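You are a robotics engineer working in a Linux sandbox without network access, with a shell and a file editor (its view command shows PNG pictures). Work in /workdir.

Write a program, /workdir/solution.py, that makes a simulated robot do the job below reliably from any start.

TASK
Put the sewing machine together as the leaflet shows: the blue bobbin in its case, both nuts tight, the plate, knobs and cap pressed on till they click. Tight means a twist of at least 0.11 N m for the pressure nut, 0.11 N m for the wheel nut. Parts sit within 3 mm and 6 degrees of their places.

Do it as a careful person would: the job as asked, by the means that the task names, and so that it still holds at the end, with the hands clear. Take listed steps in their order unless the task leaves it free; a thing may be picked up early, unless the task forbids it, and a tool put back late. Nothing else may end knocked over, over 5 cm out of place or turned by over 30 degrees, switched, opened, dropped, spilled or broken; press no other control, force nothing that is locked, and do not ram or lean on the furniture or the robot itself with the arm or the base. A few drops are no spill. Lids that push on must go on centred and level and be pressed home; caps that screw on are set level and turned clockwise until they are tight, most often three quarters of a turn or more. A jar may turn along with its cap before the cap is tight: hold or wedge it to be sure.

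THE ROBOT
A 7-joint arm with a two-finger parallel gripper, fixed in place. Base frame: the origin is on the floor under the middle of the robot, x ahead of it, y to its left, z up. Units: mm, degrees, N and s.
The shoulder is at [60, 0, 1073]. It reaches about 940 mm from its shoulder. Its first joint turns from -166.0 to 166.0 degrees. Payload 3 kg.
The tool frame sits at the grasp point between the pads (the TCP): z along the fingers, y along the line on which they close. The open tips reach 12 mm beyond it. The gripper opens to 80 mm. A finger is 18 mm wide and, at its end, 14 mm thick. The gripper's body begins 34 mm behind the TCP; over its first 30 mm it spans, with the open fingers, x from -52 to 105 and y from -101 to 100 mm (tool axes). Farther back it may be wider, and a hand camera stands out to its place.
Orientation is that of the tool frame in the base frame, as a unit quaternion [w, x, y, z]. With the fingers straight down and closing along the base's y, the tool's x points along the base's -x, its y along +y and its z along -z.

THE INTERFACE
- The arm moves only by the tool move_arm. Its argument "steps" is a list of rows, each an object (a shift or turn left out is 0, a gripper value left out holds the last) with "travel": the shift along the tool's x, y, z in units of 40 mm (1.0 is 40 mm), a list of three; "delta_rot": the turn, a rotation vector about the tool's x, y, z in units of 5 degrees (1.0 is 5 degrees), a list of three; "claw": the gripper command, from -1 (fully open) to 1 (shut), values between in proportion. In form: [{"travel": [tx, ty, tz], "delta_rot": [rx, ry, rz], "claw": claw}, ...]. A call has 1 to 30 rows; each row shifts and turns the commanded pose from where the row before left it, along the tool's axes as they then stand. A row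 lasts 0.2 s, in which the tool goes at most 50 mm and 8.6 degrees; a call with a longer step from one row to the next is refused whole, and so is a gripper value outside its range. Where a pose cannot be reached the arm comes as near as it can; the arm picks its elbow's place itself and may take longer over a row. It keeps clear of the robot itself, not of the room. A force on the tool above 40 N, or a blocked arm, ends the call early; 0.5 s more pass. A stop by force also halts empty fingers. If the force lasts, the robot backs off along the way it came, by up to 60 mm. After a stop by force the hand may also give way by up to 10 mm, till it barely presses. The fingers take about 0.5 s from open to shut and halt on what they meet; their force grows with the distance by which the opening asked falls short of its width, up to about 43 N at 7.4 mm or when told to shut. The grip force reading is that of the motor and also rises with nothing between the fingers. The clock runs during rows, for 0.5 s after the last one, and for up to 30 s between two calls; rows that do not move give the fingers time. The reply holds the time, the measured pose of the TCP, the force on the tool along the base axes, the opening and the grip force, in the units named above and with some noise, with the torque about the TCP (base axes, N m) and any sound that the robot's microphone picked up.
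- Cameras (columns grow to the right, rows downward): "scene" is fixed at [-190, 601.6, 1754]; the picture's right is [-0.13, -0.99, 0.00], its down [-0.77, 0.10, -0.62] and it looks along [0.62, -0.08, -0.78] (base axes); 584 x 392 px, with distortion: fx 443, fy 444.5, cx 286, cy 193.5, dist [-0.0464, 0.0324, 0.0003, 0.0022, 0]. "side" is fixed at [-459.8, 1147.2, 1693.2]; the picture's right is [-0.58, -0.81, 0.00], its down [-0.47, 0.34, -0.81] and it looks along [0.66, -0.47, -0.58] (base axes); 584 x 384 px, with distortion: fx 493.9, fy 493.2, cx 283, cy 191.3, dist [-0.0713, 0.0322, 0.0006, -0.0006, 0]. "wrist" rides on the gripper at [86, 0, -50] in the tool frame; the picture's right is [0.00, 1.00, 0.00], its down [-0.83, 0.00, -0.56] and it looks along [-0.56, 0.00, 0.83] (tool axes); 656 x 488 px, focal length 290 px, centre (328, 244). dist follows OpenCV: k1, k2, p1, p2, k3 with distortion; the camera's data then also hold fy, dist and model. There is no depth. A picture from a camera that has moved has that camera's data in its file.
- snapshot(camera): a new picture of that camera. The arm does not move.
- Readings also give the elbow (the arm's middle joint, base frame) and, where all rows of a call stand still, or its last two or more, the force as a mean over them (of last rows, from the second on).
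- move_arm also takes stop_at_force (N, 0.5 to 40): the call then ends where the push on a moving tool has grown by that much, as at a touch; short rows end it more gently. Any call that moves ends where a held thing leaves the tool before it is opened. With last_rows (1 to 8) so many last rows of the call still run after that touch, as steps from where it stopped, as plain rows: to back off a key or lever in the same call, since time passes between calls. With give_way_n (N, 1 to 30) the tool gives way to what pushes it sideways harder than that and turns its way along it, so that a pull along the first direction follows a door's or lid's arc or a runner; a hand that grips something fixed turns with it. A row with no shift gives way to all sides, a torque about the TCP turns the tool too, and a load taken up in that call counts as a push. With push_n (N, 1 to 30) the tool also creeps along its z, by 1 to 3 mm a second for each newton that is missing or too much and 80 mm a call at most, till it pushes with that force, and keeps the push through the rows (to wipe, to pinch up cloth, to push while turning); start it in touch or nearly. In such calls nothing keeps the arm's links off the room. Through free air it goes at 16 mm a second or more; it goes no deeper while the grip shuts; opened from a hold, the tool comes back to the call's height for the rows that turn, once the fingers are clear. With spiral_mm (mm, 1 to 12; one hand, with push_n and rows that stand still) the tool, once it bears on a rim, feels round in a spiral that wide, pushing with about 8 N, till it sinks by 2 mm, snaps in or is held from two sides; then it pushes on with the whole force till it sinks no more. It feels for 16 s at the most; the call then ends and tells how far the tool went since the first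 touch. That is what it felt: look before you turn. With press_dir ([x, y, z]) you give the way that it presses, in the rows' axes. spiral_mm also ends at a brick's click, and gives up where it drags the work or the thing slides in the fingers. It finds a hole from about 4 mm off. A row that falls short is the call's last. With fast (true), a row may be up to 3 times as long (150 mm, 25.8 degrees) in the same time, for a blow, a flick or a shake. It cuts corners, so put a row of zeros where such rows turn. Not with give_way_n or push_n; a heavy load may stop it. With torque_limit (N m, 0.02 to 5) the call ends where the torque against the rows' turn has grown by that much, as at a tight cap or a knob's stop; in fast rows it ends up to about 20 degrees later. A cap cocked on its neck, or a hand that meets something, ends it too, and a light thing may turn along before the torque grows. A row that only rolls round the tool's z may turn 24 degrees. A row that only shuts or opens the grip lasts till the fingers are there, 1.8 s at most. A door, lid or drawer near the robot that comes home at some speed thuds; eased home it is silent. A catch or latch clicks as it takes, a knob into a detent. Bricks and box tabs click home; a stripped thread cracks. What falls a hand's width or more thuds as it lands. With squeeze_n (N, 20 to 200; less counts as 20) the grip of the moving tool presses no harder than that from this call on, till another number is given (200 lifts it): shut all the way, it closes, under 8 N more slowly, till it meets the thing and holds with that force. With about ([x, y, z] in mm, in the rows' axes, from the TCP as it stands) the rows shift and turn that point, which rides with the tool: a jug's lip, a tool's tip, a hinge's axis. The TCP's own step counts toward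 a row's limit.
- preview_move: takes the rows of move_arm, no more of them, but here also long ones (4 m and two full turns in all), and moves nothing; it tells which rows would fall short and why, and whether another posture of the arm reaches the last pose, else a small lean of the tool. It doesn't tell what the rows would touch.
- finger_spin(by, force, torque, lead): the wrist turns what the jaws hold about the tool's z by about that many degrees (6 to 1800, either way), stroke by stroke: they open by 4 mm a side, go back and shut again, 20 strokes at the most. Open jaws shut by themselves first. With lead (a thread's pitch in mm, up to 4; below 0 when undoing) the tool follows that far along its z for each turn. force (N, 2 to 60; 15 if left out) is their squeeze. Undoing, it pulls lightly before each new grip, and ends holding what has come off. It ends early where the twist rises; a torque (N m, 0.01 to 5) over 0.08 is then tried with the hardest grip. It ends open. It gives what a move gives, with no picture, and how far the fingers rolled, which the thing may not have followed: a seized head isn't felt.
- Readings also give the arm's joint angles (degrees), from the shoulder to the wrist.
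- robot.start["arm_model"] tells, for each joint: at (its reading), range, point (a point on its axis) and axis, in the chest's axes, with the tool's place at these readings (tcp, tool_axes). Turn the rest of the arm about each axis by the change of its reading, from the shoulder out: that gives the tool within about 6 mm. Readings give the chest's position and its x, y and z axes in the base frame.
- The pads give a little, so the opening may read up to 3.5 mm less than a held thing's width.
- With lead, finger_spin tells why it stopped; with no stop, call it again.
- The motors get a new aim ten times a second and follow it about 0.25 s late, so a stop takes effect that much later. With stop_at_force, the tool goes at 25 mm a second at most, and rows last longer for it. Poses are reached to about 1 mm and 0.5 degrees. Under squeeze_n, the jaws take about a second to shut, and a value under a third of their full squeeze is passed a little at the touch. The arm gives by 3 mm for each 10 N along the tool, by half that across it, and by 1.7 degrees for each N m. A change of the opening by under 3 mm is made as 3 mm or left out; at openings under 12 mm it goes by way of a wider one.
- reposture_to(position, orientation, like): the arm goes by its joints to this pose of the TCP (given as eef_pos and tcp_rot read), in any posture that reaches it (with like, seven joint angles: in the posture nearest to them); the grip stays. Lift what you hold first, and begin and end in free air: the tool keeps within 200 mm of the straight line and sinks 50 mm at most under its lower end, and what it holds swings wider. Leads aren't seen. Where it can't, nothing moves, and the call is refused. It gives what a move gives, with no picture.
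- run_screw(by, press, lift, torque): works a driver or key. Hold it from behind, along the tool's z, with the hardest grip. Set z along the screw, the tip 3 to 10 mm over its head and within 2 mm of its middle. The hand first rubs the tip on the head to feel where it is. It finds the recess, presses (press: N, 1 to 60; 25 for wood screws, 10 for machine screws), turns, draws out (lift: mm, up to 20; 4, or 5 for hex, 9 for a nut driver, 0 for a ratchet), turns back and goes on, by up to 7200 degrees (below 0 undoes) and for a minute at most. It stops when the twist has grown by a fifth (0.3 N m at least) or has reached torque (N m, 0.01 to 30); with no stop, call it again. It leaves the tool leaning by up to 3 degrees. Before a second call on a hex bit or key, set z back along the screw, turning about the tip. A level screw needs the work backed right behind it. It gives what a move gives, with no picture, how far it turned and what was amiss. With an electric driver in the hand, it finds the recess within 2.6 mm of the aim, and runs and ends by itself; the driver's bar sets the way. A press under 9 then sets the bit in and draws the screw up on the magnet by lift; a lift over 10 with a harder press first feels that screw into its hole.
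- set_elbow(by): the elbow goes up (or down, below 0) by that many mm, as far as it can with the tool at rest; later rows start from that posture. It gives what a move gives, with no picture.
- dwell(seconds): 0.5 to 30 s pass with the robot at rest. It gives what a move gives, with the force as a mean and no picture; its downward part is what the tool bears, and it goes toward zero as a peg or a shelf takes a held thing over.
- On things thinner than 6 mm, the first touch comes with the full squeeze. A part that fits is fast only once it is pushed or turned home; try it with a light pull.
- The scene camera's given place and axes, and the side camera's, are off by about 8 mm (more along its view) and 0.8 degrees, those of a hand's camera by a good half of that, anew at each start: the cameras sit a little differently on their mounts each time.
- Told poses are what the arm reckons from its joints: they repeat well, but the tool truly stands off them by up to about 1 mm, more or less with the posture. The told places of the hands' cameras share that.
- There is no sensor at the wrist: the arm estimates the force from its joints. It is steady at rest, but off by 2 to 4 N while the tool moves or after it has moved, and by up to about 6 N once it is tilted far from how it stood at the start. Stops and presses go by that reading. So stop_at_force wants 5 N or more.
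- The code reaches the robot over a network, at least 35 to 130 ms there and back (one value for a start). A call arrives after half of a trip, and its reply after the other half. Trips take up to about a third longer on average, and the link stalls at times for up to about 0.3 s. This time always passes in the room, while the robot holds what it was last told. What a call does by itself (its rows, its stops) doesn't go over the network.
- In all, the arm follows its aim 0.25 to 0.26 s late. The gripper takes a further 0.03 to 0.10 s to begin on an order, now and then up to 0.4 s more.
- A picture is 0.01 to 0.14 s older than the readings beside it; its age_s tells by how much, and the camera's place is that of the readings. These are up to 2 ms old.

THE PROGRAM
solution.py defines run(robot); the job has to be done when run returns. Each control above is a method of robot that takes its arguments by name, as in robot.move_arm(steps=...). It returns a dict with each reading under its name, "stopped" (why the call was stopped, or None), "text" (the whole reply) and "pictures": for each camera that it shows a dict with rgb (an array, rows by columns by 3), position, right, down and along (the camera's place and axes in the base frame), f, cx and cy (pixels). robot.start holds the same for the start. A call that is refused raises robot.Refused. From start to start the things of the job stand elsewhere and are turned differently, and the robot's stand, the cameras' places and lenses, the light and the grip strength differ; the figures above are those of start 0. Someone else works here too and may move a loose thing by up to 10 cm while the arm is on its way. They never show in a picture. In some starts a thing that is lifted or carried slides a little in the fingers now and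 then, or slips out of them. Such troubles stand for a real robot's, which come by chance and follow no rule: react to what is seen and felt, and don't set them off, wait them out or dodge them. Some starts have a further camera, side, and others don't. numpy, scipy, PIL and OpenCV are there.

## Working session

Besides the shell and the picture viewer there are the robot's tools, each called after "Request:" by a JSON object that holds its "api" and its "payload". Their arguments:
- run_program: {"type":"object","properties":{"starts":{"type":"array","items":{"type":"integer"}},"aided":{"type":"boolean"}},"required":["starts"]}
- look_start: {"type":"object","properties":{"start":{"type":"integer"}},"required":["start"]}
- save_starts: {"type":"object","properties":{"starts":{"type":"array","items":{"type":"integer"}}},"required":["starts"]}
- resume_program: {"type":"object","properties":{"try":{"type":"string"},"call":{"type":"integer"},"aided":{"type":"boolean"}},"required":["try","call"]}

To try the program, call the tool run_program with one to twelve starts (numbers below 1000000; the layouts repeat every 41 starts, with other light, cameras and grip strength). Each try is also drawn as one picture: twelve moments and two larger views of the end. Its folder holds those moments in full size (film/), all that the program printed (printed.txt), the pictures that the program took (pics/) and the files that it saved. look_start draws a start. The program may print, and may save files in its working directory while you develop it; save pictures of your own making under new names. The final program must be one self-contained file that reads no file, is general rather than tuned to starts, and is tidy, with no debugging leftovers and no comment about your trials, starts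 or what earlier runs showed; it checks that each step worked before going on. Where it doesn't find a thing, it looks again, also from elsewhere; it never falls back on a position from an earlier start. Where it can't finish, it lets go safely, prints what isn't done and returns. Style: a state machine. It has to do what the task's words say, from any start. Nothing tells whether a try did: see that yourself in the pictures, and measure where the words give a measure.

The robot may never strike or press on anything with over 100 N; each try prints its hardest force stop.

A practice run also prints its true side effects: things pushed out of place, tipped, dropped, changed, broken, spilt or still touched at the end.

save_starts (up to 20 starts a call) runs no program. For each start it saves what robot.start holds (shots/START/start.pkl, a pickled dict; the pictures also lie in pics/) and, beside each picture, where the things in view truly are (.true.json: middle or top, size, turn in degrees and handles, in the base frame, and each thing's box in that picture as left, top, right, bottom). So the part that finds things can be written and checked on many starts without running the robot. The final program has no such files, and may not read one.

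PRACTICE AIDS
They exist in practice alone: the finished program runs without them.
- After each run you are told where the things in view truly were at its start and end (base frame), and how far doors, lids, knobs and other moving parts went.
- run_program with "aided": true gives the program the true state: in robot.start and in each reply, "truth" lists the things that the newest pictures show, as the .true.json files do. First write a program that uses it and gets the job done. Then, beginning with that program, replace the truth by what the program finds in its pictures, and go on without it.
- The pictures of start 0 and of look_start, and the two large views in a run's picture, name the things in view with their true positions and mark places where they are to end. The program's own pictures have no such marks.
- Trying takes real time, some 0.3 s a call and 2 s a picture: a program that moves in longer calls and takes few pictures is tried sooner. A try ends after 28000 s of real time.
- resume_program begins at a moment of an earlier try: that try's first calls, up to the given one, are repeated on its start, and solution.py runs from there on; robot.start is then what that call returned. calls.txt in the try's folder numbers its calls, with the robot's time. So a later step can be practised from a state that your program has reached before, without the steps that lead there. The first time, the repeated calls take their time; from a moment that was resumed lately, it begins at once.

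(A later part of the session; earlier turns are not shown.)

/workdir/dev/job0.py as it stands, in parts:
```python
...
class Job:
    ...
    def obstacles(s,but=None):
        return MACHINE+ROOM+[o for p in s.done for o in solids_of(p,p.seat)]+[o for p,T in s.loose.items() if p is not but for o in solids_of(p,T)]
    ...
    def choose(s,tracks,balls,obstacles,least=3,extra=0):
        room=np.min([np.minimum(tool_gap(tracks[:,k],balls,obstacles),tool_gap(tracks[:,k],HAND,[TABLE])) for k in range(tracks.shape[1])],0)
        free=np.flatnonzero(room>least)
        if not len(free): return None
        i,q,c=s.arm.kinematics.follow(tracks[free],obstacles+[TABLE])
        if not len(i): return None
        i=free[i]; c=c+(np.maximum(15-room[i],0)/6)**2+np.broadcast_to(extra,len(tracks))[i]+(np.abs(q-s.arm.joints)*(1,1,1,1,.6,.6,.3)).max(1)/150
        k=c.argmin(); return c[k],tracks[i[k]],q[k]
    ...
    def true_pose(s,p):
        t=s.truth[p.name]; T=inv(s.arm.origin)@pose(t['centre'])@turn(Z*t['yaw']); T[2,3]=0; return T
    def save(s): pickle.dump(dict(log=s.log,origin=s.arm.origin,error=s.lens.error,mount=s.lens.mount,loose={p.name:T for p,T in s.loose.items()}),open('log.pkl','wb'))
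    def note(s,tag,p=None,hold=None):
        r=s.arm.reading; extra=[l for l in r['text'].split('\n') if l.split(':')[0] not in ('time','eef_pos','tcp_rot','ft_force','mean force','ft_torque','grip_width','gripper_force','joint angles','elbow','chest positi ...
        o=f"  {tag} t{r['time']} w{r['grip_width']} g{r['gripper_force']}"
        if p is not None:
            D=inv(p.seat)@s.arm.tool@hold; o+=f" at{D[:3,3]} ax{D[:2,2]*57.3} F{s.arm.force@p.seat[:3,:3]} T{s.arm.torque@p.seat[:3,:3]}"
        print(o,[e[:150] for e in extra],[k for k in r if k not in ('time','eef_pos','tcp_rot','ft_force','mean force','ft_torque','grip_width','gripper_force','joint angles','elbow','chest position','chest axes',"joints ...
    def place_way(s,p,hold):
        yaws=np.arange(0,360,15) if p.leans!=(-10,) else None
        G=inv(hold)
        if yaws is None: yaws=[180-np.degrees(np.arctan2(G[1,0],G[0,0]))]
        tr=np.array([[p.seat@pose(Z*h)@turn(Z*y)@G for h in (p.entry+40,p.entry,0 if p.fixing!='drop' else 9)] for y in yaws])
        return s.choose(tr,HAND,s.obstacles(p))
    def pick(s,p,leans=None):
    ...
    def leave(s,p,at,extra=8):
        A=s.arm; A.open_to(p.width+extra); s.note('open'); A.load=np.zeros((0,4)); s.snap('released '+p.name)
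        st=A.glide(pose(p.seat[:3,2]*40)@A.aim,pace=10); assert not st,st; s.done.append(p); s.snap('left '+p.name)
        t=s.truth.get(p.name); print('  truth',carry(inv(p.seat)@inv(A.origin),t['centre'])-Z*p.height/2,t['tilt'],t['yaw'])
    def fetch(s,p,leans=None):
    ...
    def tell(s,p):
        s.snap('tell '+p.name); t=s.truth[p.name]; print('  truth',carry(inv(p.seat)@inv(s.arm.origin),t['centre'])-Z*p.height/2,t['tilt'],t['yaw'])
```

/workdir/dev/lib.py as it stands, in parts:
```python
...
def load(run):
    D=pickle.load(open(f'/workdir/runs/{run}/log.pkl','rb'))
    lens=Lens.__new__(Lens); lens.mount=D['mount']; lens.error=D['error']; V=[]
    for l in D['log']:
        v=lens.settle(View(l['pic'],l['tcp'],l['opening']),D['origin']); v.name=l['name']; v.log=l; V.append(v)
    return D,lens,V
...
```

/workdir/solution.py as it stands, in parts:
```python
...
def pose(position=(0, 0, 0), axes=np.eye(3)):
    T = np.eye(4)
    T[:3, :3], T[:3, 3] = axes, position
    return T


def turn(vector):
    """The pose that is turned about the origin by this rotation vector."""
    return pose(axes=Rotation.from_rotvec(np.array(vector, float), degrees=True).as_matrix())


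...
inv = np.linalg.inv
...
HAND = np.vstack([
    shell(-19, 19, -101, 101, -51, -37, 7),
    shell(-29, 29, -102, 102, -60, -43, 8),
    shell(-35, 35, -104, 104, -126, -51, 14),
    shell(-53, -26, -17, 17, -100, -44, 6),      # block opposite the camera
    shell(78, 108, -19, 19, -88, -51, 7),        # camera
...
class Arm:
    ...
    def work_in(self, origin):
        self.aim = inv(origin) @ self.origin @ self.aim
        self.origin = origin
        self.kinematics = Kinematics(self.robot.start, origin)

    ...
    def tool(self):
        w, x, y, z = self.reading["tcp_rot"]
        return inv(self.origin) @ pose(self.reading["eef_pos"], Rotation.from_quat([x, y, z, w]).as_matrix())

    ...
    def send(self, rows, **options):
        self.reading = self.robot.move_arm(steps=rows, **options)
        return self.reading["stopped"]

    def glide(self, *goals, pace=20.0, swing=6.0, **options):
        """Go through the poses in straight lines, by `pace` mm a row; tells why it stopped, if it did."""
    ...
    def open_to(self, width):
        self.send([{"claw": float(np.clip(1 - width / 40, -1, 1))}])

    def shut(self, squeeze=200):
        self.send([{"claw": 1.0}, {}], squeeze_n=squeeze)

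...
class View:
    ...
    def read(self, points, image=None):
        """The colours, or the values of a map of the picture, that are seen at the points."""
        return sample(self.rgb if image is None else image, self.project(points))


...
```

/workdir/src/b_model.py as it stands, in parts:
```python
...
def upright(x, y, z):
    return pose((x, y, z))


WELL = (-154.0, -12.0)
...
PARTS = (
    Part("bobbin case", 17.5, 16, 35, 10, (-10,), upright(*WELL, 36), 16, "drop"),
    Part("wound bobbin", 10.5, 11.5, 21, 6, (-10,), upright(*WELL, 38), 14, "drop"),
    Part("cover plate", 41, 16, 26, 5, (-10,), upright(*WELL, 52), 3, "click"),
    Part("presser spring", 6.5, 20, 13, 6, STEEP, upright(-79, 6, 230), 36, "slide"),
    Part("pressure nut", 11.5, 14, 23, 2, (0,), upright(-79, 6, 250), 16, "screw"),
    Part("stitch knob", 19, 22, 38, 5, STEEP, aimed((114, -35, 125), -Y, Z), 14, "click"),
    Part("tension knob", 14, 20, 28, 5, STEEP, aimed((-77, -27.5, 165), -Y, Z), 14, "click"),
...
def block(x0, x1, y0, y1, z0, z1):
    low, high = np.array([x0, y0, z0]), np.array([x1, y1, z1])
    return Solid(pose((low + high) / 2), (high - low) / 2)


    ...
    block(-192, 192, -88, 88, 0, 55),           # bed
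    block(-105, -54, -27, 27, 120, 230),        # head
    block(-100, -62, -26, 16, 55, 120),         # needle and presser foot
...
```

Request:
{"api": "run_program", "payload": {"starts": [29], "aided": true}}

```text
start 29: the program crashed; ended at 461 s after 274 calls; force stops 0; side effects: none; picture: runs/012_start29/film.png
truly, at the start (base frame, mm): bobbin case middle [111.0, 360.0, 738.0], turned -5.0 degrees; wound bobbin middle [43.0, 579.0, 736.0], turned 116.0 degrees; presser spring middle [17.0, 494.0, 740.0], turned 130.0 degrees; hand wheel middle [698.0, 269.0, 748.0], turned 89.0 degrees; thread reel middle [304.0, 189.0, 752.0], turned 18.0 degrees; empty bobbin middle [185.0, 579.0, 736.0], turned -3.0 degrees; cover plate middle [147.0, 722.0, 738.0], turned -73.0 degrees; pressure nut middle [124.0, 432.0, 737.0], turned -156.0 degrees; tension knob middle [230.0, 372.0, 740.0], turned -144.0 degrees; stitch knob middle [441.0, 73.0, 741.0], turned -133.0 degrees; wheel nut middle [464.0, 153.0, 738.0], turned 49.0 degrees; reel cap middle [626.0, 91.0, 737.0], turned -171.0 degrees; sewing machine middle [403.0, 410.0, 872.0], turned -45.0 degrees
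truly, at the end (base frame, mm): bobbin case middle [286.0, 510.0, 773.0], turned -120.0 degrees; wound bobbin middle [285.0, 511.0, 775.0], turned 30.0 degrees; presser spring middle [351.0, 470.0, 972.0], turned 120.0 degrees; hand wheel middle [698.0, 269.0, 748.0], turned 89.0 degrees; thread reel middle [304.0, 189.0, 752.0], turned 18.0 degrees; empty bobbin middle [185.0, 579.0, 736.0], turned -3.0 degrees; cover plate middle [286.0, 510.0, 790.0], turned 135.0 degrees; pressure nut middle [352.0, 470.0, 989.0], turned -162.0 degrees; tension knob middle [323.0, 437.0, 895.0], turned 135.0 degrees; stitch knob middle [451.0, 296.0, 855.0], turned 134.0 degrees; wheel nut middle [464.0, 153.0, 738.0], turned 49.0 degrees; reel cap middle [626.0, 91.0, 737.0], turned -171.0 degrees; sewing machine middle [403.0, 410.0, 872.0], turned -45.0 degrees; leaflet middle [352.0, 830.0, 863.0], turned -31.0 degrees
8]
   brought [-0.33  0.1   0.46] 0.54 w 37.3
  entry t401.9 w37.3 g25.1 at[ 0.21  0.44 21.11] ax[0.01 0.18] F[ 0.8  -0.21 -1.06] T[0.34 0.05 0.02] [] []
  in t404.9 w37.3 g24.9 at[0.11 0.14 2.16] ax[0.01 0.18] F[ 0.7  -2.97  0.85] T[ 0.4   0.1  -0.06] ["stopped in row 12: the force on the tool changed by as much as was asked; the commanded pose now lies on the row's line, as far along as the tool got"] ['stopped in row 12']
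  press t408.6 w37.3 g25.4 at[-0.01 -0.29  0.42] ax[ 0.64 -0.01] F[ 4.3  -1.32 28.5 ] T[0.54 0.1  0.04] ['heard: snap'] ['heard']
  open t410.8 w46.3 g0.0 [] []
  truth [-0.21  0.03  0.83] 90 134.0
tension knob lean 15 [ 78.8   17.22   0.81 147.95  93.63  -3.73  99.44]
  fit [-0.54  0.39] 0.56
  down t428.4 w42.1 g0.1 [] []
  fit2 [-0.22  0.16  0.  ] 0.45
  shut t430.6 w27.2 g25.0 [] []
  fit3 [ 0.22 -0.16  0.  ] 0.5 hold [-4.7  -0.16 18.4 ] nominal [-3.9  -0.   18.54]
  lift1 t432.9 w27.2 g24.8 [] []
  lift t434.4 w27.2 g24.4 [] []
   lifted [ 0.36  0.11 -0.14] 0.59 w 27.2
  posture [ 101.55   27.    -16.88  157.81 -129.8    99.65   38.6 ] [  99.6   26.8  -15.2  157.9 -130.4  100.5   37.9]
   brought [-1.06  0.19  0.43] 0.47 w 27.2
  entry t448.3 w27.2 g25.1 at[ 0.77 -0.2  20.63] ax[-0.03  0.01] F[ 1.2  -2.19 -0.35] T[0.45 0.11 0.04] [] []
  in t451.9 w27.2 g25.3 at[-0.33  0.56  1.04] ax[-0.03  0.01] F[ 1.1  -2.4  -0.71] T[ 0.59  0.01 -0.08] ["stopped in row 13: the force on the tool changed by as much as was asked; the commanded pose now lies on the row's line, as far along as the tool got"] ['stopped in row 13']
  press t455.4 w27.4 g24.4 at[-0.57  0.26 -1.51] ax[0.07 0.07] F[ 7.3  -4.08 27.3 ] T[ 0.53  0.11 -0.18] ['heard: snap'] ['heard']
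  open t457.1 w36.4 g0.0 [] []
  truth [-0.21 -0.77 -0.01] 90 135.0
Traceback (most recent call last):
  File "solution.py", line 872, in run
    hold,at=J.fetch(p,(0,) if p.name in('wheel nut','hand wheel') else None); N=lambda t:J.note(t,p,hold)
            ~~~~~~~^^^^^^^^^^^^^^^^^^^^^^^^^^^^^^^^^^^^^^^^^^^^^^^^^^^^^^^^^
  File "solution.py", line 858, in fetch
    hold=s.pick(p,leans)
  File "solution.py", line 832, in pick
    _,lean,w=min(ways,key=lambda w:w[0]); print(p.name,'lean',lean,w[2])
             ~~~^^^^^^^^^^^^^^^^^^^^^^^^
ValueError: min() iterable argument is empty
```

```bash
cd /workdir; grep -v -E "^  (down|open|posture|fit2)" runs/012_start29/printed.txt | sed 's/ \[\] \[\]$//' | cut -c1-330
```

```text
machine [403.43 409.67 730.21] -44.95 7 0.13 [ 2.03 -0.51 13.1  -0.09 -0.09  0.25  0.05  0.01  0.08] t 51.5
bobbin case lean -10 [  80.14    8.35    1.47  155.57    4.1    25.93 -172.21]
  fit [-0.17  0.73] 0.52
  shut t66.3 w0.0 g13.8
  fit3 [ 0.54 -2.13  0.  ] 0.14 hold [ 1.29  1.03 23.93] nominal [ 3.38 -0.   23.15]
  lift1 t68.6 w0.0 g13.6
  lift t70.2 w0.0 g13.8
   lifted [-2.12  2.3   1.87] 0.17 w 0.0
  LOST {'name': 'bobbin case', 'centre': [196.0, 345.0, 738.0], 'size': [35.0, 35.0, 16.0], 'yaw': -17.0, 'tilt': 0, 'foot_top_z': [730.0, 746.0]}
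bobbin case lean -10 [ 33.95  11.71  20.75 157.94 -72.4    3.59  68.02]
  fit [-0.25  0.14] 0.52
  shut t86.8 w32.9 g25.5
  fit3 [0.4 0.4 0. ] 0.52 hold [ 2.76 -0.15 23.16] nominal [ 3.38 -0.   23.15]
  lift1 t89.2 w32.9 g25.0
  lift t90.9 w32.9 g25.9
   lifted [ 0.42  0.01 -0.3 ] 0.56 w 32.9
   brought [0.33 0.16 0.01] 0.35 w 32.9
  entry t100.8 w32.9 g25.4 at[ 0.1   0.07 23.1 ] ax[-0.11 -0.09] F[0.78 1.91 1.8 ] T[-0.26  0.04  0.16]
  in t102.9 w32.9 g24.8 at[-0.03 -0.4   9.6 ] ax[-0.15  0.02] F[-0.35  2.05  2.6 ] T[-0.18  0.11  0.05]
  truth [-0.7  -0.67 -1.21] 0 -120.0
wound bobbin lean -10 [109.32  30.31 -15.99 124.68  -0.5   20.19  55.3 ]
  fit [-0.4  -0.43] 0.65
  shut t116.2 w19.4 g25.4
  fit3 [ 0.76 -0.82  0.  ] 0.72 hold [ 1.66 -0.01 19.79] nominal [ 2.68 -0.   19.21]
  lift1 t118.6 w19.4 g25.0
  lift t120.1 w19.4 g25.2
   lifted [ 1.11  0.   -0.76] 0.7 w 19.4
   brought [ 1.02 -0.01 -0.74] 0.57 w 19.4
  entry t125.2 w19.4 g25.0 at[-0.06  0.36 20.4 ] ax[-0.1   0.22] F[1.49 1.06 1.6 ] T[-0.1  -0.04  0.07]
  in t126.9 w19.4 g25.1 at[-0.41  0.01 11.4 ] ax[-0.1   0.23] F[0.21 1.48 1.8 ] T[-0.14  0.01  0.19]
  truth [-1.41  0.03  1.04] 0 30.0
cover plate lean -10 [ 82.48  47.72   0.21  90.32   7.27  33.05 -30.16]
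  fit [ 0.26 -0.03] 0.61
  shut t143.1 w25.6 g25.3
  fit3 [-0.44  0.    0.  ] 0.61 hold [ 2.16 -0.06 17.98] nominal [ 2.51 -0.   18.22]
  lift1 t145.6 w25.6 g25.1
  lift t147.0 w25.6 g24.8
   lifted [ 0.  -0.1 -0. ] 0.6 w 25.6
   brought [ 0.59  0.1  -0.26] 0.69 w 25.6
  entry t155.8 w25.6 g24.9 at[-0.07 -0.23 10.3 ] ax[-0.07  0.15] F[-0.35  1.49  0.4 ] T[-0.05 -0.01  0.12]
  in t158.2 w25.6 g25.0 at[0.21 0.19 1.3 ] ax[-0.07  0.15] F[0.78 1.91 2.2 ] T[-0.14 -0.07  0.06] ["stopped in row 7: the force on the tool changed by as much as was asked; the commanded pose now lies on the row's line, as far along as the tool got"] ['stopped in row 7']
  press t161.6 w25.7 g25.3 at[ 0.46  0.4  -1.  ] ax[ 0.02 -0.07] F[ 7.21 -6.37 27.4 ] T[-0.39  0.06  0.15] ['heard: snap'] ['heard']
  truth [ 0.01  0.03 -0.21] 0 135.0
presser spring lean 0 [109.69  21.88 -12.93 137.17  12.88  21.96  90.7 ]
  fit [-0.22 -0.65] 0.64
  shut t178.4 w12.2 g24.9
  fit3 [-0.7  -0.84  0.  ] 0.51 hold [-1.09 -0.44 17.59] nominal [ 0. -0. 18.]
  lift1 t180.8 w12.2 g25.2
  lift t182.5 w12.2 g25.4
   lifted [ 1.06 -0.12 -0.34] 0.64 w 12.2
   brought [ 1.46 -0.25 -0.75] 0.63 w 12.2
  entry t191.6 w12.2 g25.1 at[ 0.12 -0.06 43.1 ] ax[0.11 0.22] F[-1.41  3.25  4.4 ] T[-0.26 -0.15  0.01]
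  in t197.1 w12.2 g25.5 at[0.48 0.15 2.  ] ax[0.11 0.22] F[-0.35  1.91  2.3 ] T[-0.13 -0.09  0.03] ["stopped in row 23: the force on the tool changed by as much as was asked; the commanded pose now lies on the row's line, as far along as the tool got"] ['stopped in row 23']
  truth [-0.73 -0.35  1.79] 0 120.0
pressure nut lean 0 [ 81.28  15.99   0.22 148.47  -0.23  15.54  57.72]
  fit [-0.56  0.22] 0.63
  shut t213.0 w22.3 g25.1
  fit3 [-0.16  0.    0.  ] 0.58 hold [ 0.05 -0.19 13.79] nominal [ 0. -0. 14.]
  lift1 t215.2 w22.3 g24.5
  lift t216.7 w22.3 g24.9
   lifted [ 0.77  0.1  -0.3 ] 0.57 w 22.3
   brought [ 1.02  0.1  -0.46] 0.65 w 22.3
  entry t225.6 w22.3 g24.8 at[ 0.01 -0.48 23.  ] ax[ 0.3 -0.1] F[-0.14  2.26 -1.3 ] T[-0.15  0.02  0.06]
  in t228.2 w22.3 g24.9 at[0.41 0.16 8.1 ] ax[ 0.14 -0.12] F[0.71 1.56 2.2 ] T[-0.13 -0.03  0.12] ["stopped in row 10: the force on the tool changed by as much as was asked; the commanded pose now lies on the row's line, as far along as the tool got"] ['stopped in row 10']
  spin t273.7 w35.5 g0.1 at[0.37 0.48 6.1 ] ax[ 0.32 -0.84] F[-1.06  0.92  0.7 ] T[-0.08 -0.29  0.09] ['fingers rolled: 720.0', 'strokes: 5'] ['fingers rolled', 'strokes']
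  truth [-0.02  0.36  5.79] 0 -165.0
  spin t322.1 w35.5 g0.0 at[0.53 0.42 4.1 ] ax[ 0.2  -0.61] F[ 0.07  2.33 -0.8 ] T[-0.12 -0.25 -0.1 ] ['fingers rolled: 720.0', 'strokes: 5'] ['fingers rolled', 'strokes']
  truth [-0.02  0.36  3.79] 0 -164.0
  spin t369.2 w35.5 g0.1 at[0.84 0.82 2.2 ] ax[-0.47 -1.1 ] F[-1.2   2.05 -0.7 ] T[-0.13 -0.3   0.14] ['fingers rolled: 720.0', 'strokes: 5'] ['fingers rolled', 'strokes']
  truth [-0.02  0.36  1.79] 0 -162.0
  truth [-0.02  0.36  1.79] 0 -162.0
stitch knob lean 30 [  9.58  19.42   2.13 136.11  -4.07  54.45  -1.96]
  fit [0.69 0.18] 0.53
  shut t388.0 w37.3 g24.4
  fit3 [0.24 0.   0.  ] 0.52 hold [-7.7  -0.12 18.41] nominal [-8.21 -0.   18.23]
  lift1 t390.3 w37.3 g24.6
  lift t391.9 w37.3 g24.7
   lifted [-0.11  0.11  0.32] 0.46 w 37.3
   brought [-0.33  0.1   0.46] 0.54 w 37.3
  entry t401.9 w37.3 g25.1 at[ 0.21  0.44 21.11] ax[0.01 0.18] F[ 0.8  -0.21 -1.06] T[0.34 0.05 0.02]
  in t404.9 w37.3 g24.9 at[0.11 0.14 2.16] ax[0.01 0.18] F[ 0.7  -2.97  0.85] T[ 0.4   0.1  -0.06] ["stopped in row 12: the force on the tool changed by as much as was asked; the commanded pose now lies on the row's line, as far along as the tool got"] ['stopped in row 12']
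  press t408.6 w37.3 g25.4 at[-0.01 -0.29  0.42] ax[ 0.64 -0.01] F[ 4.3  -1.32 28.5 ] T[0.54 0.1  0.04] ['heard: snap'] ['heard']
  truth [-0.21  0.03  0.83] 90 134.0
tension knob lean 15 [ 78.8   17.22   0.81 147.95  93.63  -3.73  99.44]
  fit [-0.54  0.39] 0.56
  shut t430.6 w27.2 g25.0
  fit3 [ 0.22 -0.16  0.  ] 0.5 hold [-4.7  -0.16 18.4 ] nominal [-3.9  -0.   18.54]
  lift1 t432.9 w27.2 g24.8
  lift t434.4 w27.2 g24.4
   lifted [ 0.36  0.11 -0.14] 0.59 w 27.2
   brought [-1.06  0.19  0.43] 0.47 w 27.2
  entry t448.3 w27.2 g25.1 at[ 0.77 -0.2  20.63] ax[-0.03  0.01] F[ 1.2  -2.19 -0.35] T[0.45 0.11 0.04]
  in t451.9 w27.2 g25.3 at[-0.33  0.56  1.04] ax[-0.03  0.01] F[ 1.1  -2.4  -0.71] T[ 0.59  0.01 -0.08] ["stopped in row 13: the force on the tool changed by as much as was asked; the commanded pose now lies on the row's line, as far along as the tool got"] ['stopped in row 13']
  press t455.4 w27.4 g24.4 at[-0.57  0.26 -1.51] ax[0.07 0.07] F[ 7.3  -4.08 27.3 ] T[ 0.53  0.11 -0.18] ['heard: snap'] ['heard']
  truth [-0.21 -0.77 -0.01] 90 135.0
Traceback (most recent call last):
  File "solution.py", line 872, in run
    hold,at=J.fetch(p,(0,) if p.name in('wheel nut','hand wheel') else None); N=lambda t:J.note(t,p,hold)
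            ~~~~~~~^^^^^^^^^^^^^^^^^^^^^^^^^^^^^^^^^^^^^^^^^^^^^^^^^^^^^^^^^
  File "solution.py", line 858, in fetch
    hold=s.pick(p,leans)
  File "solution.py", line 832, in pick
    _,lean,w=min(ways,key=lambda w:w[0]); print(p.name,'lean',lean,w[2])
             ~~~^^^^^^^^^^^^^^^^^^^^^^^^
ValueError: min() iterable argument is empty
```

```bash
cd /workdir && python - <<'EOF'
s=open('src/b_model.py').read()
s=s.replace('upright(*WELL, 36), 16','upright(*WELL, 34.8), 17').replace('upright(*WELL, 38), 14','upright(*WELL, 39), 12').replace('upright(-79, 6, 230), 36','upright(-79, 6, 232), 34').replace('upright(-79, 6, 250), 16','upright(-79, 6, 252), 14')
s=s.replace('block(-105, -54, -27, 27, 120, 230)','block(-105, -54, -27, 27, 120, 232)').replace('(114, -35, 125), -Y','(114, -35.8, 125), -Y')
open('src/b_model.py','w').write(s)
EOF
cat >> dev/job0.py <<'EOF'
def resumed(robot,run,start,n):
    D=pickle.load(open(f'/workdir/runs/{run}/log.pkl','rb')); st=pickle.load(open(f'/workdir/shots/{start}/start.pkl','rb'))
    now=robot.start; robot.start=st; J=Job(robot); J.lens.mount=D['mount']; J.lens.error=D['error']; J.arm.work_in(D['origin'])
    J.arm.send([{}]); J.arm.aim=J.arm.tool; J.done=list(PARTS[:n])
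    for l in D['log']:
        for t in l['truth'] or []: J.truth[t['name']]=t
    J.loose={p:J.true_pose(p) for p in PARTS[n:]}
    return J
EOF
cat > dev/p4.py <<'EOF'
def run(robot):
    J=resumed(robot,'012_start29',29,7); A=J.arm
    try:
      for p in PARTS[7:]:
        hold,at=J.fetch(p,(35,) if p.name in('wheel nut','hand wheel') else None); N=lambda t:J.note(t,p,hold)
        A.glide(at(p.entry+7),pace=12); N('entry')
        A.glide(at(-4),pace=2,stop_at_force=8); N('in')
        if p.fixing=='click':
            A.glide(at(-12),pace=1,stop_at_force=33); N('press')
        if p.fixing=='screw':
            h=(inv(p.seat)@A.tool@hold)[2,3]-.5; print(inv(p.seat)@at(0)); a=0
            for k in range(40):
                st=A.glide(*[at(h+(b-a)/360,b) for b in np.arange(a-7.5,-45.1,-7.5)],swing=8,torque_limit=0.6); N('turn'); h-=(a+45)/360
                if k%6==0: J.tell(p)
                if st: break
                A.open_to(p.width+8); A.glide(*[at(h,b) for b in np.arange(-37.5,45.1,7.5)],swing=8); a=45
                A.shut(); 
                if k%6==0: N('regrip'); print(A.joints)
        J.leave(p,at)
    finally: J.save()
EOF
cat src/[a-y]_*.py dev/job0.py dev/p4.py > solution.py
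```

```text
(no output)
```

Request:
{"api": "resume_program", "payload": {"try": "012_start29", "call": 274, "aided": true}}

```text
refused: call: 1 to 271 in that try
```

```bash
cd /workdir; cat > dev/pr.sh <<'EOF'
grep -v -E "^  (down|open|fit2|lift1|lift )" $1/printed.txt | sed -e 's/ \[\] \[\]$//' -e "s/; the commanded pose now lies on the row's line, as far along as the tool got//" -e "s/the force on the tool changed by as much as was asked/force/" -e "s/ \['stopped in row [0-9]*'\]//" | cut -c1-260
EOF
sh dev/pr.sh $(ls -d runs/* | tail -1)
```

```text
machine [403.43 409.67 730.21] -44.95 7 0.13 [ 2.03 -0.51 13.1  -0.09 -0.09  0.25  0.05  0.01  0.08] t 51.5
bobbin case lean -10 [  80.14    8.35    1.47  155.57    4.1    25.93 -172.21]
  fit [-0.17  0.73] 0.52
  shut t66.3 w0.0 g13.8
  fit3 [ 0.54 -2.13  0.  ] 0.14 hold [ 1.29  1.03 23.93] nominal [ 3.38 -0.   23.15]
   lifted [-2.12  2.3   1.87] 0.17 w 0.0
  LOST {'name': 'bobbin case', 'centre': [196.0, 345.0, 738.0], 'size': [35.0, 35.0, 16.0], 'yaw': -17.0, 'tilt': 0, 'foot_top_z': [730.0, 746.0]}
bobbin case lean -10 [ 33.95  11.71  20.75 157.94 -72.4    3.59  68.02]
  fit [-0.25  0.14] 0.52
  shut t86.8 w32.9 g25.5
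  fit3 [0.4 0.4 0. ] 0.52 hold [ 2.76 -0.15 23.16] nominal [ 3.38 -0.   23.15]
   lifted [ 0.42  0.01 -0.3 ] 0.56 w 32.9
  posture [115.2   34.41 -47.06 121.59  24.15  40.92  98.19] [115.2  34.4 -47.  121.5  23.8  41.   98.6]
   brought [0.33 0.16 0.01] 0.35 w 32.9
  entry t100.8 w32.9 g25.4 at[ 0.1   0.07 23.1 ] ax[-0.11 -0.09] F[0.78 1.91 1.8 ] T[-0.26  0.04  0.16]
  in t102.9 w32.9 g24.8 at[-0.03 -0.4   9.6 ] ax[-0.15  0.02] F[-0.35  2.05  2.6 ] T[-0.18  0.11  0.05]
  truth [-0.7  -0.67 -1.21] 0 -120.0
wound bobbin lean -10 [109.32  30.31 -15.99 124.68  -0.5   20.19  55.3 ]
  fit [-0.4  -0.43] 0.65
  shut t116.2 w19.4 g25.4
  fit3 [ 0.76 -0.82  0.  ] 0.72 hold [ 1.66 -0.01 19.79] nominal [ 2.68 -0.   19.21]
   lifted [ 1.11  0.   -0.76] 0.7 w 19.4
  posture [114.97  34.84 -46.74 121.52  24.92  40.64  97.71] [113.7  33.9 -45.4 121.7  23.   40.3  98.8]
   brought [ 1.02 -0.01 -0.74] 0.57 w 19.4
  entry t125.2 w19.4 g25.0 at[-0.06  0.36 20.4 ] ax[-0.1   0.22] F[1.49 1.06 1.6 ] T[-0.1  -0.04  0.07]
  in t126.9 w19.4 g25.1 at[-0.41  0.01 11.4 ] ax[-0.1   0.23] F[0.21 1.48 1.8 ] T[-0.14  0.01  0.19]
  truth [-1.41  0.03  1.04] 0 30.0
cover plate lean -10 [ 82.48  47.72   0.21  90.32   7.27  33.05 -30.16]
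  fit [ 0.26 -0.03] 0.61
  shut t143.1 w25.6 g25.3
  fit3 [-0.44  0.    0.  ] 0.61 hold [ 2.16 -0.06 17.98] nominal [ 2.51 -0.   18.22]
   lifted [ 0.  -0.1 -0. ] 0.6 w 25.6
  posture [114.71  34.37 -46.5  121.76  24.18  40.36  98.14] [114.6  34.3 -46.4 121.7  23.9  40.5  98.2]
   brought [ 0.59  0.1  -0.26] 0.69 w 25.6
  entry t155.8 w25.6 g24.9 at[-0.07 -0.23 10.3 ] ax[-0.07  0.15] F[-0.35  1.49  0.4 ] T[-0.05 -0.01  0.12]
  in t158.2 w25.6 g25.0 at[0.21 0.19 1.3 ] ax[-0.07  0.15] F[0.78 1.91 2.2 ] T[-0.14 -0.07  0.06] ["stopped in row 7: force"]
  press t161.6 w25.7 g25.3 at[ 0.46  0.4  -1.  ] ax[ 0.02 -0.07] F[ 7.21 -6.37 27.4 ] T[-0.39  0.06  0.15] ['heard: snap'] ['heard']
  truth [ 0.01  0.03 -0.21] 0 135.0
presser spring lean 0 [109.69  21.88 -12.93 137.17  12.88  21.96  90.7 ]
  fit [-0.22 -0.65] 0.64
  shut t178.4 w12.2 g24.9
  fit3 [-0.7  -0.84  0.  ] 0.51 hold [-1.09 -0.44 17.59] nominal [ 0. -0. 18.]
   lifted [ 1.06 -0.12 -0.34] 0.64 w 12.2
  posture [ 71.11   1.86 -12.95 118.97   0.42  59.07  73.09] [ 82.    2.  -24.  118.9   1.   59.3  72.6]
   brought [ 1.46 -0.25 -0.75] 0.63 w 12.2
  entry t191.6 w12.2 g25.1 at[ 0.12 -0.06 43.1 ] ax[0.11 0.22] F[-1.41  3.25  4.4 ] T[-0.26 -0.15  0.01]
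  in t197.1 w12.2 g25.5 at[0.48 0.15 2.  ] ax[0.11 0.22] F[-0.35  1.91  2.3 ] T[-0.13 -0.09  0.03] ["stopped in row 23: force"]
  truth [-0.73 -0.35  1.79] 0 120.0
pressure nut lean 0 [ 81.28  15.99   0.22 148.47  -0.23  15.54  57.72]
  fit [-0.56  0.22] 0.63
  shut t213.0 w22.3 g25.1
  fit3 [-0.16  0.    0.  ] 0.58 hold [ 0.05 -0.19 13.79] nominal [ 0. -0. 14.]
   lifted [ 0.77  0.1  -0.3 ] 0.57 w 22.3
  posture [ 60.     2.15  -1.92 119.1    0.23  58.8   42.88] [ 56.6   2.1   1.5 119.3   0.4  58.6  43. ]
   brought [ 1.02  0.1  -0.46] 0.65 w 22.3
  entry t225.6 w22.3 g24.8 at[ 0.01 -0.48 23.  ] ax[ 0.3 -0.1] F[-0.14  2.26 -1.3 ] T[-0.15  0.02  0.06]
  in t228.2 w22.3 g24.9 at[0.41 0.16 8.1 ] ax[ 0.14 -0.12] F[0.71 1.56 2.2 ] T[-0.13 -0.03  0.12] ["stopped in row 10: force"]
  spin t273.7 w35.5 g0.1 at[0.37 0.48 6.1 ] ax[ 0.32 -0.84] F[-1.06  0.92  0.7 ] T[-0.08 -0.29  0.09] ['fingers rolled: 720.0', 'strokes: 5'] ['fingers rolled', 'strokes']
  truth [-0.02  0.36  5.79] 0 -165.0
  spin t322.1 w35.5 g0.0 at[0.53 0.42 4.1 ] ax[ 0.2  -0.61] F[ 0.07  2.33 -0.8 ] T[-0.12 -0.25 -0.1 ] ['fingers rolled: 720.0', 'strokes: 5'] ['fingers rolled', 'strokes']
  truth [-0.02  0.36  3.79] 0 -164.0
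  spin t369.2 w35.5 g0.1 at[0.84 0.82 2.2 ] ax[-0.47 -1.1 ] F[-1.2   2.05 -0.7 ] T[-0.13 -0.3   0.14] ['fingers rolled: 720.0', 'strokes: 5'] ['fingers rolled', 'strokes']
  truth [-0.02  0.36  1.79] 0 -162.0
  truth [-0.02  0.36  1.79] 0 -162.0
stitch knob lean 30 [  9.58  19.42   2.13 136.11  -4.07  54.45  -1.96]
  fit [0.69 0.18] 0.53
  shut t388.0 w37.3 g24.4
  fit3 [0.24 0.   0.  ] 0.52 hold [-7.7  -0.12 18.41] nominal [-8.21 -0.   18.23]
   lifted [-0.11  0.11  0.32] 0.46 w 37.3
  posture [  24.08    6.66    1.83  159.13  139.33   52.89 -136.38] [  18.8    6.7    7.1  159.1  139.6   52.5 -136.8]
   brought [-0.33  0.1   0.46] 0.54 w 37.3
  entry t401.9 w37.3 g25.1 at[ 0.21  0.44 21.11] ax[0.01 0.18] F[ 0.8  -0.21 -1.06] T[0.34 0.05 0.02]
  in t404.9 w37.3 g24.9 at[0.11 0.14 2.16] ax[0.01 0.18] F[ 0.7  -2.97  0.85] T[ 0.4   0.1  -0.06] ["stopped in row 12: force"]
  press t408.6 w37.3 g25.4 at[-0.01 -0.29  0.42] ax[ 0.64 -0.01] F[ 4.3  -1.32 28.5 ] T[0.54 0.1  0.04] ['heard: snap'] ['heard']
  truth [-0.21  0.03  0.83] 90 134.0
tension knob lean 15 [ 78.8   17.22   0.81 147.95  93.63  -3.73  99.44]
  fit [-0.54  0.39] 0.56
  shut t430.6 w27.2 g25.0
  fit3 [ 0.22 -0.16  0.  ] 0.5 hold [-4.7  -0.16 18.4 ] nominal [-3.9  -0.   18.54]
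   lifted [ 0.36  0.11 -0.14] 0.59 w 27.2
  posture [ 101.55   27.    -16.88  157.81 -129.8    99.65   38.6 ] [  99.6   26.8  -15.2  157.9 -130.4  100.5   37.9]
   brought [-1.06  0.19  0.43] 0.47 w 27.2
  entry t448.3 w27.2 g25.1 at[ 0.77 -0.2  20.63] ax[-0.03  0.01] F[ 1.2  -2.19 -0.35] T[0.45 0.11 0.04]
  in t451.9 w27.2 g25.3 at[-0.33  0.56  1.04] ax[-0.03  0.01] F[ 1.1  -2.4  -0.71] T[ 0.59  0.01 -0.08] ["stopped in row 13: force"]
  press t455.4 w27.4 g24.4 at[-0.57  0.26 -1.51] ax[0.07 0.07] F[ 7.3  -4.08 27.3 ] T[ 0.53  0.11 -0.18] ['heard: snap'] ['heard']
  truth [-0.21 -0.77 -0.01] 90 135.0
Traceback (most recent call last):
  File "solution.py", line 872, in run
    hold,at=J.fetch(p,(0,) if p.name in('wheel nut','hand wheel') else None); N=lambda t:J.note(t,p,hold)
            ~~~~~~~^^^^^^^^^^^^^^^^^^^^^^^^^^^^^^^^^^^^^^^^^^^^^^^^^^^^^^^^^
  File "solution.py", line 858, in fetch
    hold=s.pick(p,leans)
  File "solution.py", line 832, in pick
    _,lean,w=min(ways,key=lambda w:w[0]); print(p.name,'lean',lean,w[2])
             ~~~^^^^^^^^^^^^^^^^^^^^^^^^
ValueError: min() iterable argument is empty
```

```bash
cd /workdir && python - <<'EOF'
s=open('/workdir/dev/job0.py').read()
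s=s.replace("        return s.choose(tr,HAND,s.obstacles(p))","        if p.name=='wheel nut': tr=np.array([[p.seat@pose(Z*h)@turn(Z*(y+a))@G for h,a in ((p.entry+40,0),(p.entry,0),(0,-22),(0,-45),(0,-22),(0,0),(0,22),(0,45))] for y in yaws])\n        return s.choose(tr,HAND,s.obstacles(p))")
open('/workdir/dev/job0.py','w').write(s)
EOF
cat src/[a-y]_*.py dev/job0.py dev/p4.py > solution.py
```

```text
(no output)
```

Request:
{"api": "resume_program", "payload": {"try": "012_start29", "call": 271, "aided": true}}

```text
start 29: the program ran to its end; ended at 898 s after 272 calls; force stops 0; side effects: none; picture: runs/013_start29/film.png
truly, at the start (base frame, mm): bobbin case middle [111.0, 360.0, 738.0], turned -5.0 degrees; wound bobbin middle [43.0, 579.0, 736.0], turned 116.0 degrees; presser spring middle [17.0, 494.0, 740.0], turned 130.0 degrees; hand wheel middle [698.0, 269.0, 748.0], turned 89.0 degrees; thread reel middle [304.0, 189.0, 752.0], turned 18.0 degrees; empty bobbin middle [185.0, 579.0, 736.0], turned -3.0 degrees; cover plate middle [147.0, 722.0, 738.0], turned -73.0 degrees; pressure nut middle [124.0, 432.0, 737.0], turned -156.0 degrees; tension knob middle [230.0, 372.0, 740.0], turned -144.0 degrees; stitch knob middle [441.0, 73.0, 741.0], turned -133.0 degrees; wheel nut middle [464.0, 153.0, 738.0], turned 49.0 degrees; reel cap middle [626.0, 91.0, 737.0], turned -171.0 degrees; sewing machine middle [403.0, 410.0, 872.0], turned -45.0 degrees
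truly, at the end (base frame, mm): bobbin case middle [287.0, 509.0, 773.0], turned -120.0 degrees; wound bobbin middle [286.0, 509.0, 775.0], turned 30.0 degrees; presser spring middle [353.0, 468.0, 972.0], turned 119.0 degrees; hand wheel middle [531.0, 280.0, 930.0], turned -135.0 degrees; thread reel middle [422.0, 391.0, 980.0], turned -60.0 degrees; empty bobbin middle [373.0, 464.0, 795.0], turned -13.0 degrees; cover plate middle [288.0, 508.0, 790.0], turned 135.0 degrees; pressure nut middle [353.0, 468.0, 989.0], turned -164.0 degrees; tension knob middle [324.0, 436.0, 895.0], turned 135.0 degrees; stitch knob middle [451.0, 293.0, 855.0], turned 134.0 degrees; wheel nut middle [550.0, 261.0, 930.0], turned -135.0 degrees; reel cap middle [422.0, 390.0, 1010.0], turned -31.0 degrees; sewing machine middle [404.0, 408.0, 872.0], turned -45.0 degrees
x[0.01 0.1 ] F[-1.55  1.56  0.3 ] T[-0.23 -0.21  0.11] [] []
  in t817.6 w19.8 g25.0 at[ 0.15  0.17 12.8 ] ax[0.01 0.1 ] F[-1.13  0.99  1.5 ] T[-0.13  0.06  0.14] ["stopped in row 7: the force on the tool changed by as much as was asked; the commanded pose now lies on the row's line, as far along as the tool got"] ['stopped in row 7']
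  open t818.6 w28.8 g0.0 [] []
  truth [-176.92   16.95 -180.96] 90 -13.0
thread reel lean 30 [ 37.77   6.13  -5.83 153.75  19.57  48.71  12.14]
  fit [-0.06  0.63] 0.67
  down t832.4 w44.8 g0.1 [] []
  fit2 [ 0.3  -0.18  0.  ] 0.52
  shut t834.6 w29.5 g24.9 [] []
  fit3 [ 0.3  -0.18  0.  ] 0.47 hold [-18.27   0.14  35.04] nominal [-17.71  -0.    34.68]
  lift1 t837.1 w29.5 g25.1 [] []
  lift t838.7 w29.5 g25.4 [] []
   lifted [ 0.86  0.01 -0.33] 0.54 w 29.5
  posture [ 42.91  -9.06  -2.14 130.25  35.17  50.78  94.86] [ 42.7  -9.3  -1.9 130.4  35.3  50.6  94.9]
   brought [ 0.27  0.03 -0.18] 0.64 w 29.5
  entry t847.5 w29.5 g25.2 at[-0.23 -0.35 64.  ] ax[-0.01 -0.06] F[-0.57  0.57 -0.2 ] T[-0.11  0.08  0.08] [] []
  in t856.1 w29.5 g24.6 at[ 2.28 -0.79  0.61] ax[ 0.14 -0.16] F[ 3.61  1.62 -0.3 ] T[-0.17  0.08  0.11] ["stopped in row 4: the force on the tool changed by as much as was asked; the commanded pose now lies on the row's line, as far along as the tool got"] ['stopped in row 4']
  open t857.2 w39.6 g0.1 [] []
  truth [ 1.62 -0.8   0.09] 0 -60.0
reel cap lean 0 [  9.13  30.18  -0.01 121.41   0.01  28.41  60.12]
  fit [0.62 0.05] 0.51
  down t871.5 w39.6 g0.0 [] []
  fit2 [-0.  0.  0.] 0.35
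  shut t873.8 w25.4 g25.2 [] []
  fit3 [-0.   0.4  0. ] 0.33 hold [-0.47 -0.09 13.99] nominal [ 0. -0. 14.]
  lift1 t876.3 w25.4 g25.0 [] []
  lift t877.9 w25.4 g25.3 [] []
   lifted [ 0.44 -0.   -0.29] 0.43 w 25.4
  posture [ 36.99  -2.28  10.28 121.65   0.48  60.66 -43.12] [ 31.7  -2.4  15.6 121.7   0.7  60.6 -42.9]
   brought [-0.74 -0.04  0.5 ] 0.36 w 25.4
  entry t886.6 w25.4 g25.2 at[-0.46 -0.1  19.6 ] ax[-0.13 -0.18] F[-1.55  1.42  1.3 ] T[-0.11 -0.06  0.04] [] []
  in t889.7 w25.4 g24.5 at[1.67 0.01 2.2 ] ax[-0.13 -0.07] F[2.33 0.21 3.1 ] T[-0.23  0.14  0.12] ["stopped in row 12: the force on the tool changed by as much as was asked; the commanded pose now lies on the row's line, as far along as the tool got"] ['stopped in row 12']
  press t893.4 w25.6 g24.5 at[ 1.6   0.17 -1.3 ] ax[-0.13 -0.41] F[ 2.9 -2.9 21.6] T[-0.36  0.06  0.08] ['heard: snap'] ['heard']
  open t894.8 w34.4 g0.0 [] []
  truth [ 3.04 -0.8   0.59] 0 -31.0
```

```bash
cd /workdir; sh dev/pr.sh runs/013_start29 | head -75
```

```text
hand wheel lean 35 [11.26 62.34  7.92 58.39 18.11 84.57 41.72]
  fit [0.05 0.38] 0.57
  shut t482.4 w33.8 g25.1
  fit3 [-0.18 -0.3   0.  ] 0.5 hold [-16.9    0.06  27.33] nominal [-16.47  -0.    27.52]
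   lifted [ 0.39  0.01 -0.06] 0.52 w 33.8
  posture [  7.64  56.07   3.96  60.56  29.12 121.72 -97.42] [  6.5  56.1   6.2  60.6  27.7 121.3 -96.4]
   brought [ 0.52 -0.06 -0.01] 0.58 w 33.8
  entry t494.1 w33.8 g25.4 at[ 0.43 -0.15 52.58] ax[0.07 0.02] F[-6.3  -2.48 -1.2 ] T[ 0.08  0.01 -0.04]
  in t500.9 w33.8 g25.3 at[-0.27  0.01 -0.81] ax[0.07 0.02] F[-7.7  -2.76  1.06] T[ 0.   -0.11  0.07] ["stopped in row 29: force"]
  truth [-0.21  0.22 -0.93] 90 -135.0
wheel nut lean 35 [  9.62  20.48   1.85 137.29  45.19  47.14  28.81]
  fit [-0.4  -0.03] 0.42
  shut t520.1 w31.0 g24.7
  fit3 [ 0.24 -0.24  0.  ] 0.44 hold [-7.81 -0.12 15.26] nominal [-7.87 -0.   15.24]
   lifted [ 0.25  0.08 -0.21] 0.53 w 31.0
  posture [   9.17   38.96    0.83   87.24   35.81   98.73 -126.76] [   6.9   39.     3.7   87.6   34.6   98.  -126.1]
   brought [ 0.36  0.   -0.1 ] 0.63 w 31.0
  entry t534.2 w31.0 g24.7 at[ 0.24  0.36 17.11] ax[-0.07  0.03] F[-3.5  -1.84 -1.13] T[ 0.16 -0.04 -0.14]
  in t536.7 w31.0 g25.1 at[-0.26 -0.01  7.28] ax[-0.07  0.03] F[-1.8  -0.64 -0.07] T[-0.18  0.04  0.03] ["stopped in row 9: force"]
[[-0.79  0.26 -0.55  2.27]
 [ 0.21  0.97  0.15 -0.53]
 [ 0.57  0.   -0.82 16.99]
 [ 0.    0.    0.    1.  ]]
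  turn t538.5 w31.0 g24.9 at[-0.34  0.21  6.93] ax[-0.02  0.11] F[ 0.1  -3.04 -0.21] T[-0.04  0.04  0.05]
  truth [-0.21  0.25  6.51] 90 -135.0
  regrip t545.1 w31.0 g24.8 at[-0.2  -0.34  6.58] ax[0.05 0.  ] F[ 0.7  -5.09 -0.7 ] T[-0.02  0.08 -0.14]
[   0.    24.7   11.6  114.7   55.4   74.  -172.6]
  turn t548.1 w31.0 g25.0 at[-0.39  0.2   6.3 ] ax[ 0.18 -0.07] F[-2.1  -0.36 -2.05] T[-0.06 -0.28 -0.01]
  turn t556.6 w31.0 g24.9 at[ 0.02 -0.04  6.02] ax[ 0.18 -0.2 ] F[-2.2  -2.97 -4.81] T[-0.07 -0.07 -0.16]
  turn t566.6 w31.0 g25.1 at[ 0.29 -0.38  6.38] ax[ 0.28 -0.23] F[-6.1  -3.4  -1.84] T[-0.01 -0.16 -0.06]
  turn t575.4 w31.0 g25.4 at[ 0.54 -1.43  6.94] ax[ 0.08 -0.04] F[-1.1  -4.1  -1.55] T[-0.11 -0.05  0.09]
  turn t584.2 w31.0 g24.5 at[ 0.68 -1.45  5.74] ax[ 0.29 -0.22] F[-5.5  -6.72 -3.6 ] T[-0.08 -0.36 -0.05]
  turn t593.3 w31.0 g24.9 at[ 1.06 -1.77  6.17] ax[ 0.35 -0.09] F[-4.1  -6.44 -4.59] T[ 0.17 -0.18 -0.04]
  truth [-0.21  0.24  5.09] 90 45.0
  regrip t600.5 w31.0 g24.7 at[1.9  0.82 6.72] ax[ 0.05 -0.09] F[-0.8   3.18 -1.49] T[-0.04  0.17 -0.03]
[  -8.4   25.3   20.7  115.3   52.3   71.6 -171. ]
  turn t603.5 w31.0 g24.8 at[ 1.05 -1.99  6.52] ax[ 0.36 -0.08] F[-6.1  -7.92 -1.97] T[ 0.29 -0.23  0.02]
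  turn t612.5 w31.0 g25.3 at[ 0.96 -2.41  6.66] ax[ 0.35 -0.09] F[-1.7  -1.56 -3.39] T[-0.28  0.19 -0.05]
  turn t622.5 w31.0 g25.2 at[ 1.62 -3.15  6.15] ax[0.16 0.28] F[ -4.4  -11.1   -2.89] T[ 0.06  0.02 -0.04]
  turn t631.3 w31.0 g25.8 at[ 1.44 -3.11  6.44] ax[0.39 0.11] F[ -5.4  -12.23  -1.33] T[0.16 0.12 0.05]
  turn t640.5 w31.0 g25.1 at[ 1.84 -3.74  6.09] ax[0.39 0.11] F[ -7.3  -14.57  -2.68] T[ 0.03  0.2  -0.09]
  turn t649.8 w31.0 g24.7 at[ 2.08 -4.06  6.93] ax[0.23 0.19] F[ -6.4  -13.01  -0.27] T[ 0.09 -0.21 -0.02]
  truth [-0.21 -0.46  2.97] 90 -135.0
  regrip t656.5 w30.8 g24.9 at[3.67 1.33 6.35] ax[-0.21 -0.14] F[ 0.4   5.73 -1.91] T[ 0.12  0.18 -0.09]
[ -22.8   28.6   36.7  115.9   45.6   67.1 -166.9]
  turn t659.6 w31.0 g25.1 at[ 2.14 -4.52  6.02] ax[0.39 0.11] F[ -7.9  -10.61  -1.97] T[-0.14 -0.1   0.06]
  turn t668.8 w30.8 g25.2 at[ 2.1  -4.89  6.52] ax[0.5  0.15] F[ -8.6  -13.58  -0.55] T[-0.05  0.27 -0.11]
  turn t678.4 w30.8 g24.9 at[ 2.5  -4.92  6.51] ax[0.49 0.21] F[ -8.5  -15.98  -1.83] T[0.05 0.15 0.12]
  turn t687.3 w30.8 g25.4 at[ 3.63 -6.91  6.37] ax[0.34 0.24] F[ -6.9  -18.6   -1.89] T[-0.2   0.33  0.08]
  turn t696.5 w31.1 g24.8 at[ 2.62 -6.    6.72] ax[0.39 0.3 ] F[ -8.4  -14.    -0.55] T[-0.09  0.3   0.09]
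  turn t705.7 w31.0 g25.1 at[ 3.34 -6.83  6.58] ax[0.33 0.23] F[-11.3  -20.01  -2.03] T[ 0.05 -0.25  0.  ]
  truth [-0.21 -0.47  1.56] 90 45.0
  regrip t712.9 w30.8 g25.7 at[5.69 1.9  6.5 ] ax[ 0.02 -0.1 ] F[-1.4  11.52 -1.21] T[ 0.04 -0.13 -0.13]
[ -31.5   32.    46.4  116.7   40.1   63.7 -163.4]
  turn t716.0 w31.0 g25.1 at[ 3.31 -6.9   6.44] ax[0.47 0.49] F[-13.9  -16.69  -2.25] T[-0.2   0.08  0.18]
  turn t725.6 w30.8 g25.0 at[ 3.84 -7.55  6.64] ax[0.33 0.52] F[-14.1  -19.87  -3.02] T[ 0.    0.1  -0.06]
  turn t734.9 w30.6 g25.3 at[ 4.27 -7.59  7.01] ax[0.6  0.41] F[-14.9  -20.93  -1.82] T[-0.02  0.23  0.21]
  turn t744.1 w30.8 g24.8 at[ 4.13 -7.22  6.65] ax[0.37 0.36] F[-14.8  -18.95  -0.83] T[-0.01 -0.16  0.01]
  turn t753.3 w30.8 g25.0 at[ 4.76 -7.98  6.78] ax[0.26 0.51] F[-20.4  -19.94   0.02] T[-0.17 -0.02  0.23]
  turn t762.3 w30.6 g25.0 at[ 5.13 -7.58  7.  ] ax[0.32 0.36] F[-18.9  -17.04  -0.76] T[-0.24  0.25  0.17]
  truth [-0.21  0.95  1.56] 90 45.0
  regrip t769.5 w30.8 g25.6 at[6.29 2.72 6.79] ax[ 0.06 -0.02] F[-6.4  11.24 -1.92] T[ 0.47 -0.04 -0.37]
[ -36.5   34.7   52.1  117.3   36.2   61.5 -161. ]
  turn t772.6 w30.8 g24.2 at[ 4.91 -7.54  6.51] ax[0.38 0.43] F[-14.8  -17.33  -2.18] T[-0.36  0.    0.16]
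  turn t782.5 w0.0 g17.1 at[14.66 -6.22 14.56] ax[0.38 0.66] F[-2.   -2.97  0.57] T[-0.03 -0.02 -0.01] ['stopped in row 12: the held thing left the tool; the commanded pose is now the measured one']
  truth [-0.21  1.66  2.26] 90 -135.0
empty bobbin lean 0 [ 80.78  32.43  -2.87 117.2    3.04  30.44  93.75]
  fit [-0.09  0.6 ] 0.63
  shut t802.0 w19.8 g24.7
  fit3 [ 1.  -0.4  0. ] 0.52 hold [-1.42 -0.05 14.59] nominal [ 0. -0. 14.]
   lifted [ 0.88  0.18 -0.4 ] 0.64 w 19.8
  posture [ 40.73   0.04  -3.22 123.62   0.07  56.34  22.28] [ 41.1   0.   -3.5 123.6   0.1  56.5  22.6]
   brought [ 1.11 -0.05 -0.46] 0.68 w 19.8
  entry t815.5 w19.8 g25.1 at[ 0.15  0.17 20.7 ] ax[0.01 0.1 ] F[-1.55  1.56  0.3 ] T[-0.23 -0.21  0.11]
  in t817.6 w19.8 g25.0 at[ 0.15  0.17 12.8 ] ax[0.01 0.1 ] F[-1.13  0.99  1.5 ] T[-0.13  0.06  0.14] ["stopped in row 7: force"]
```

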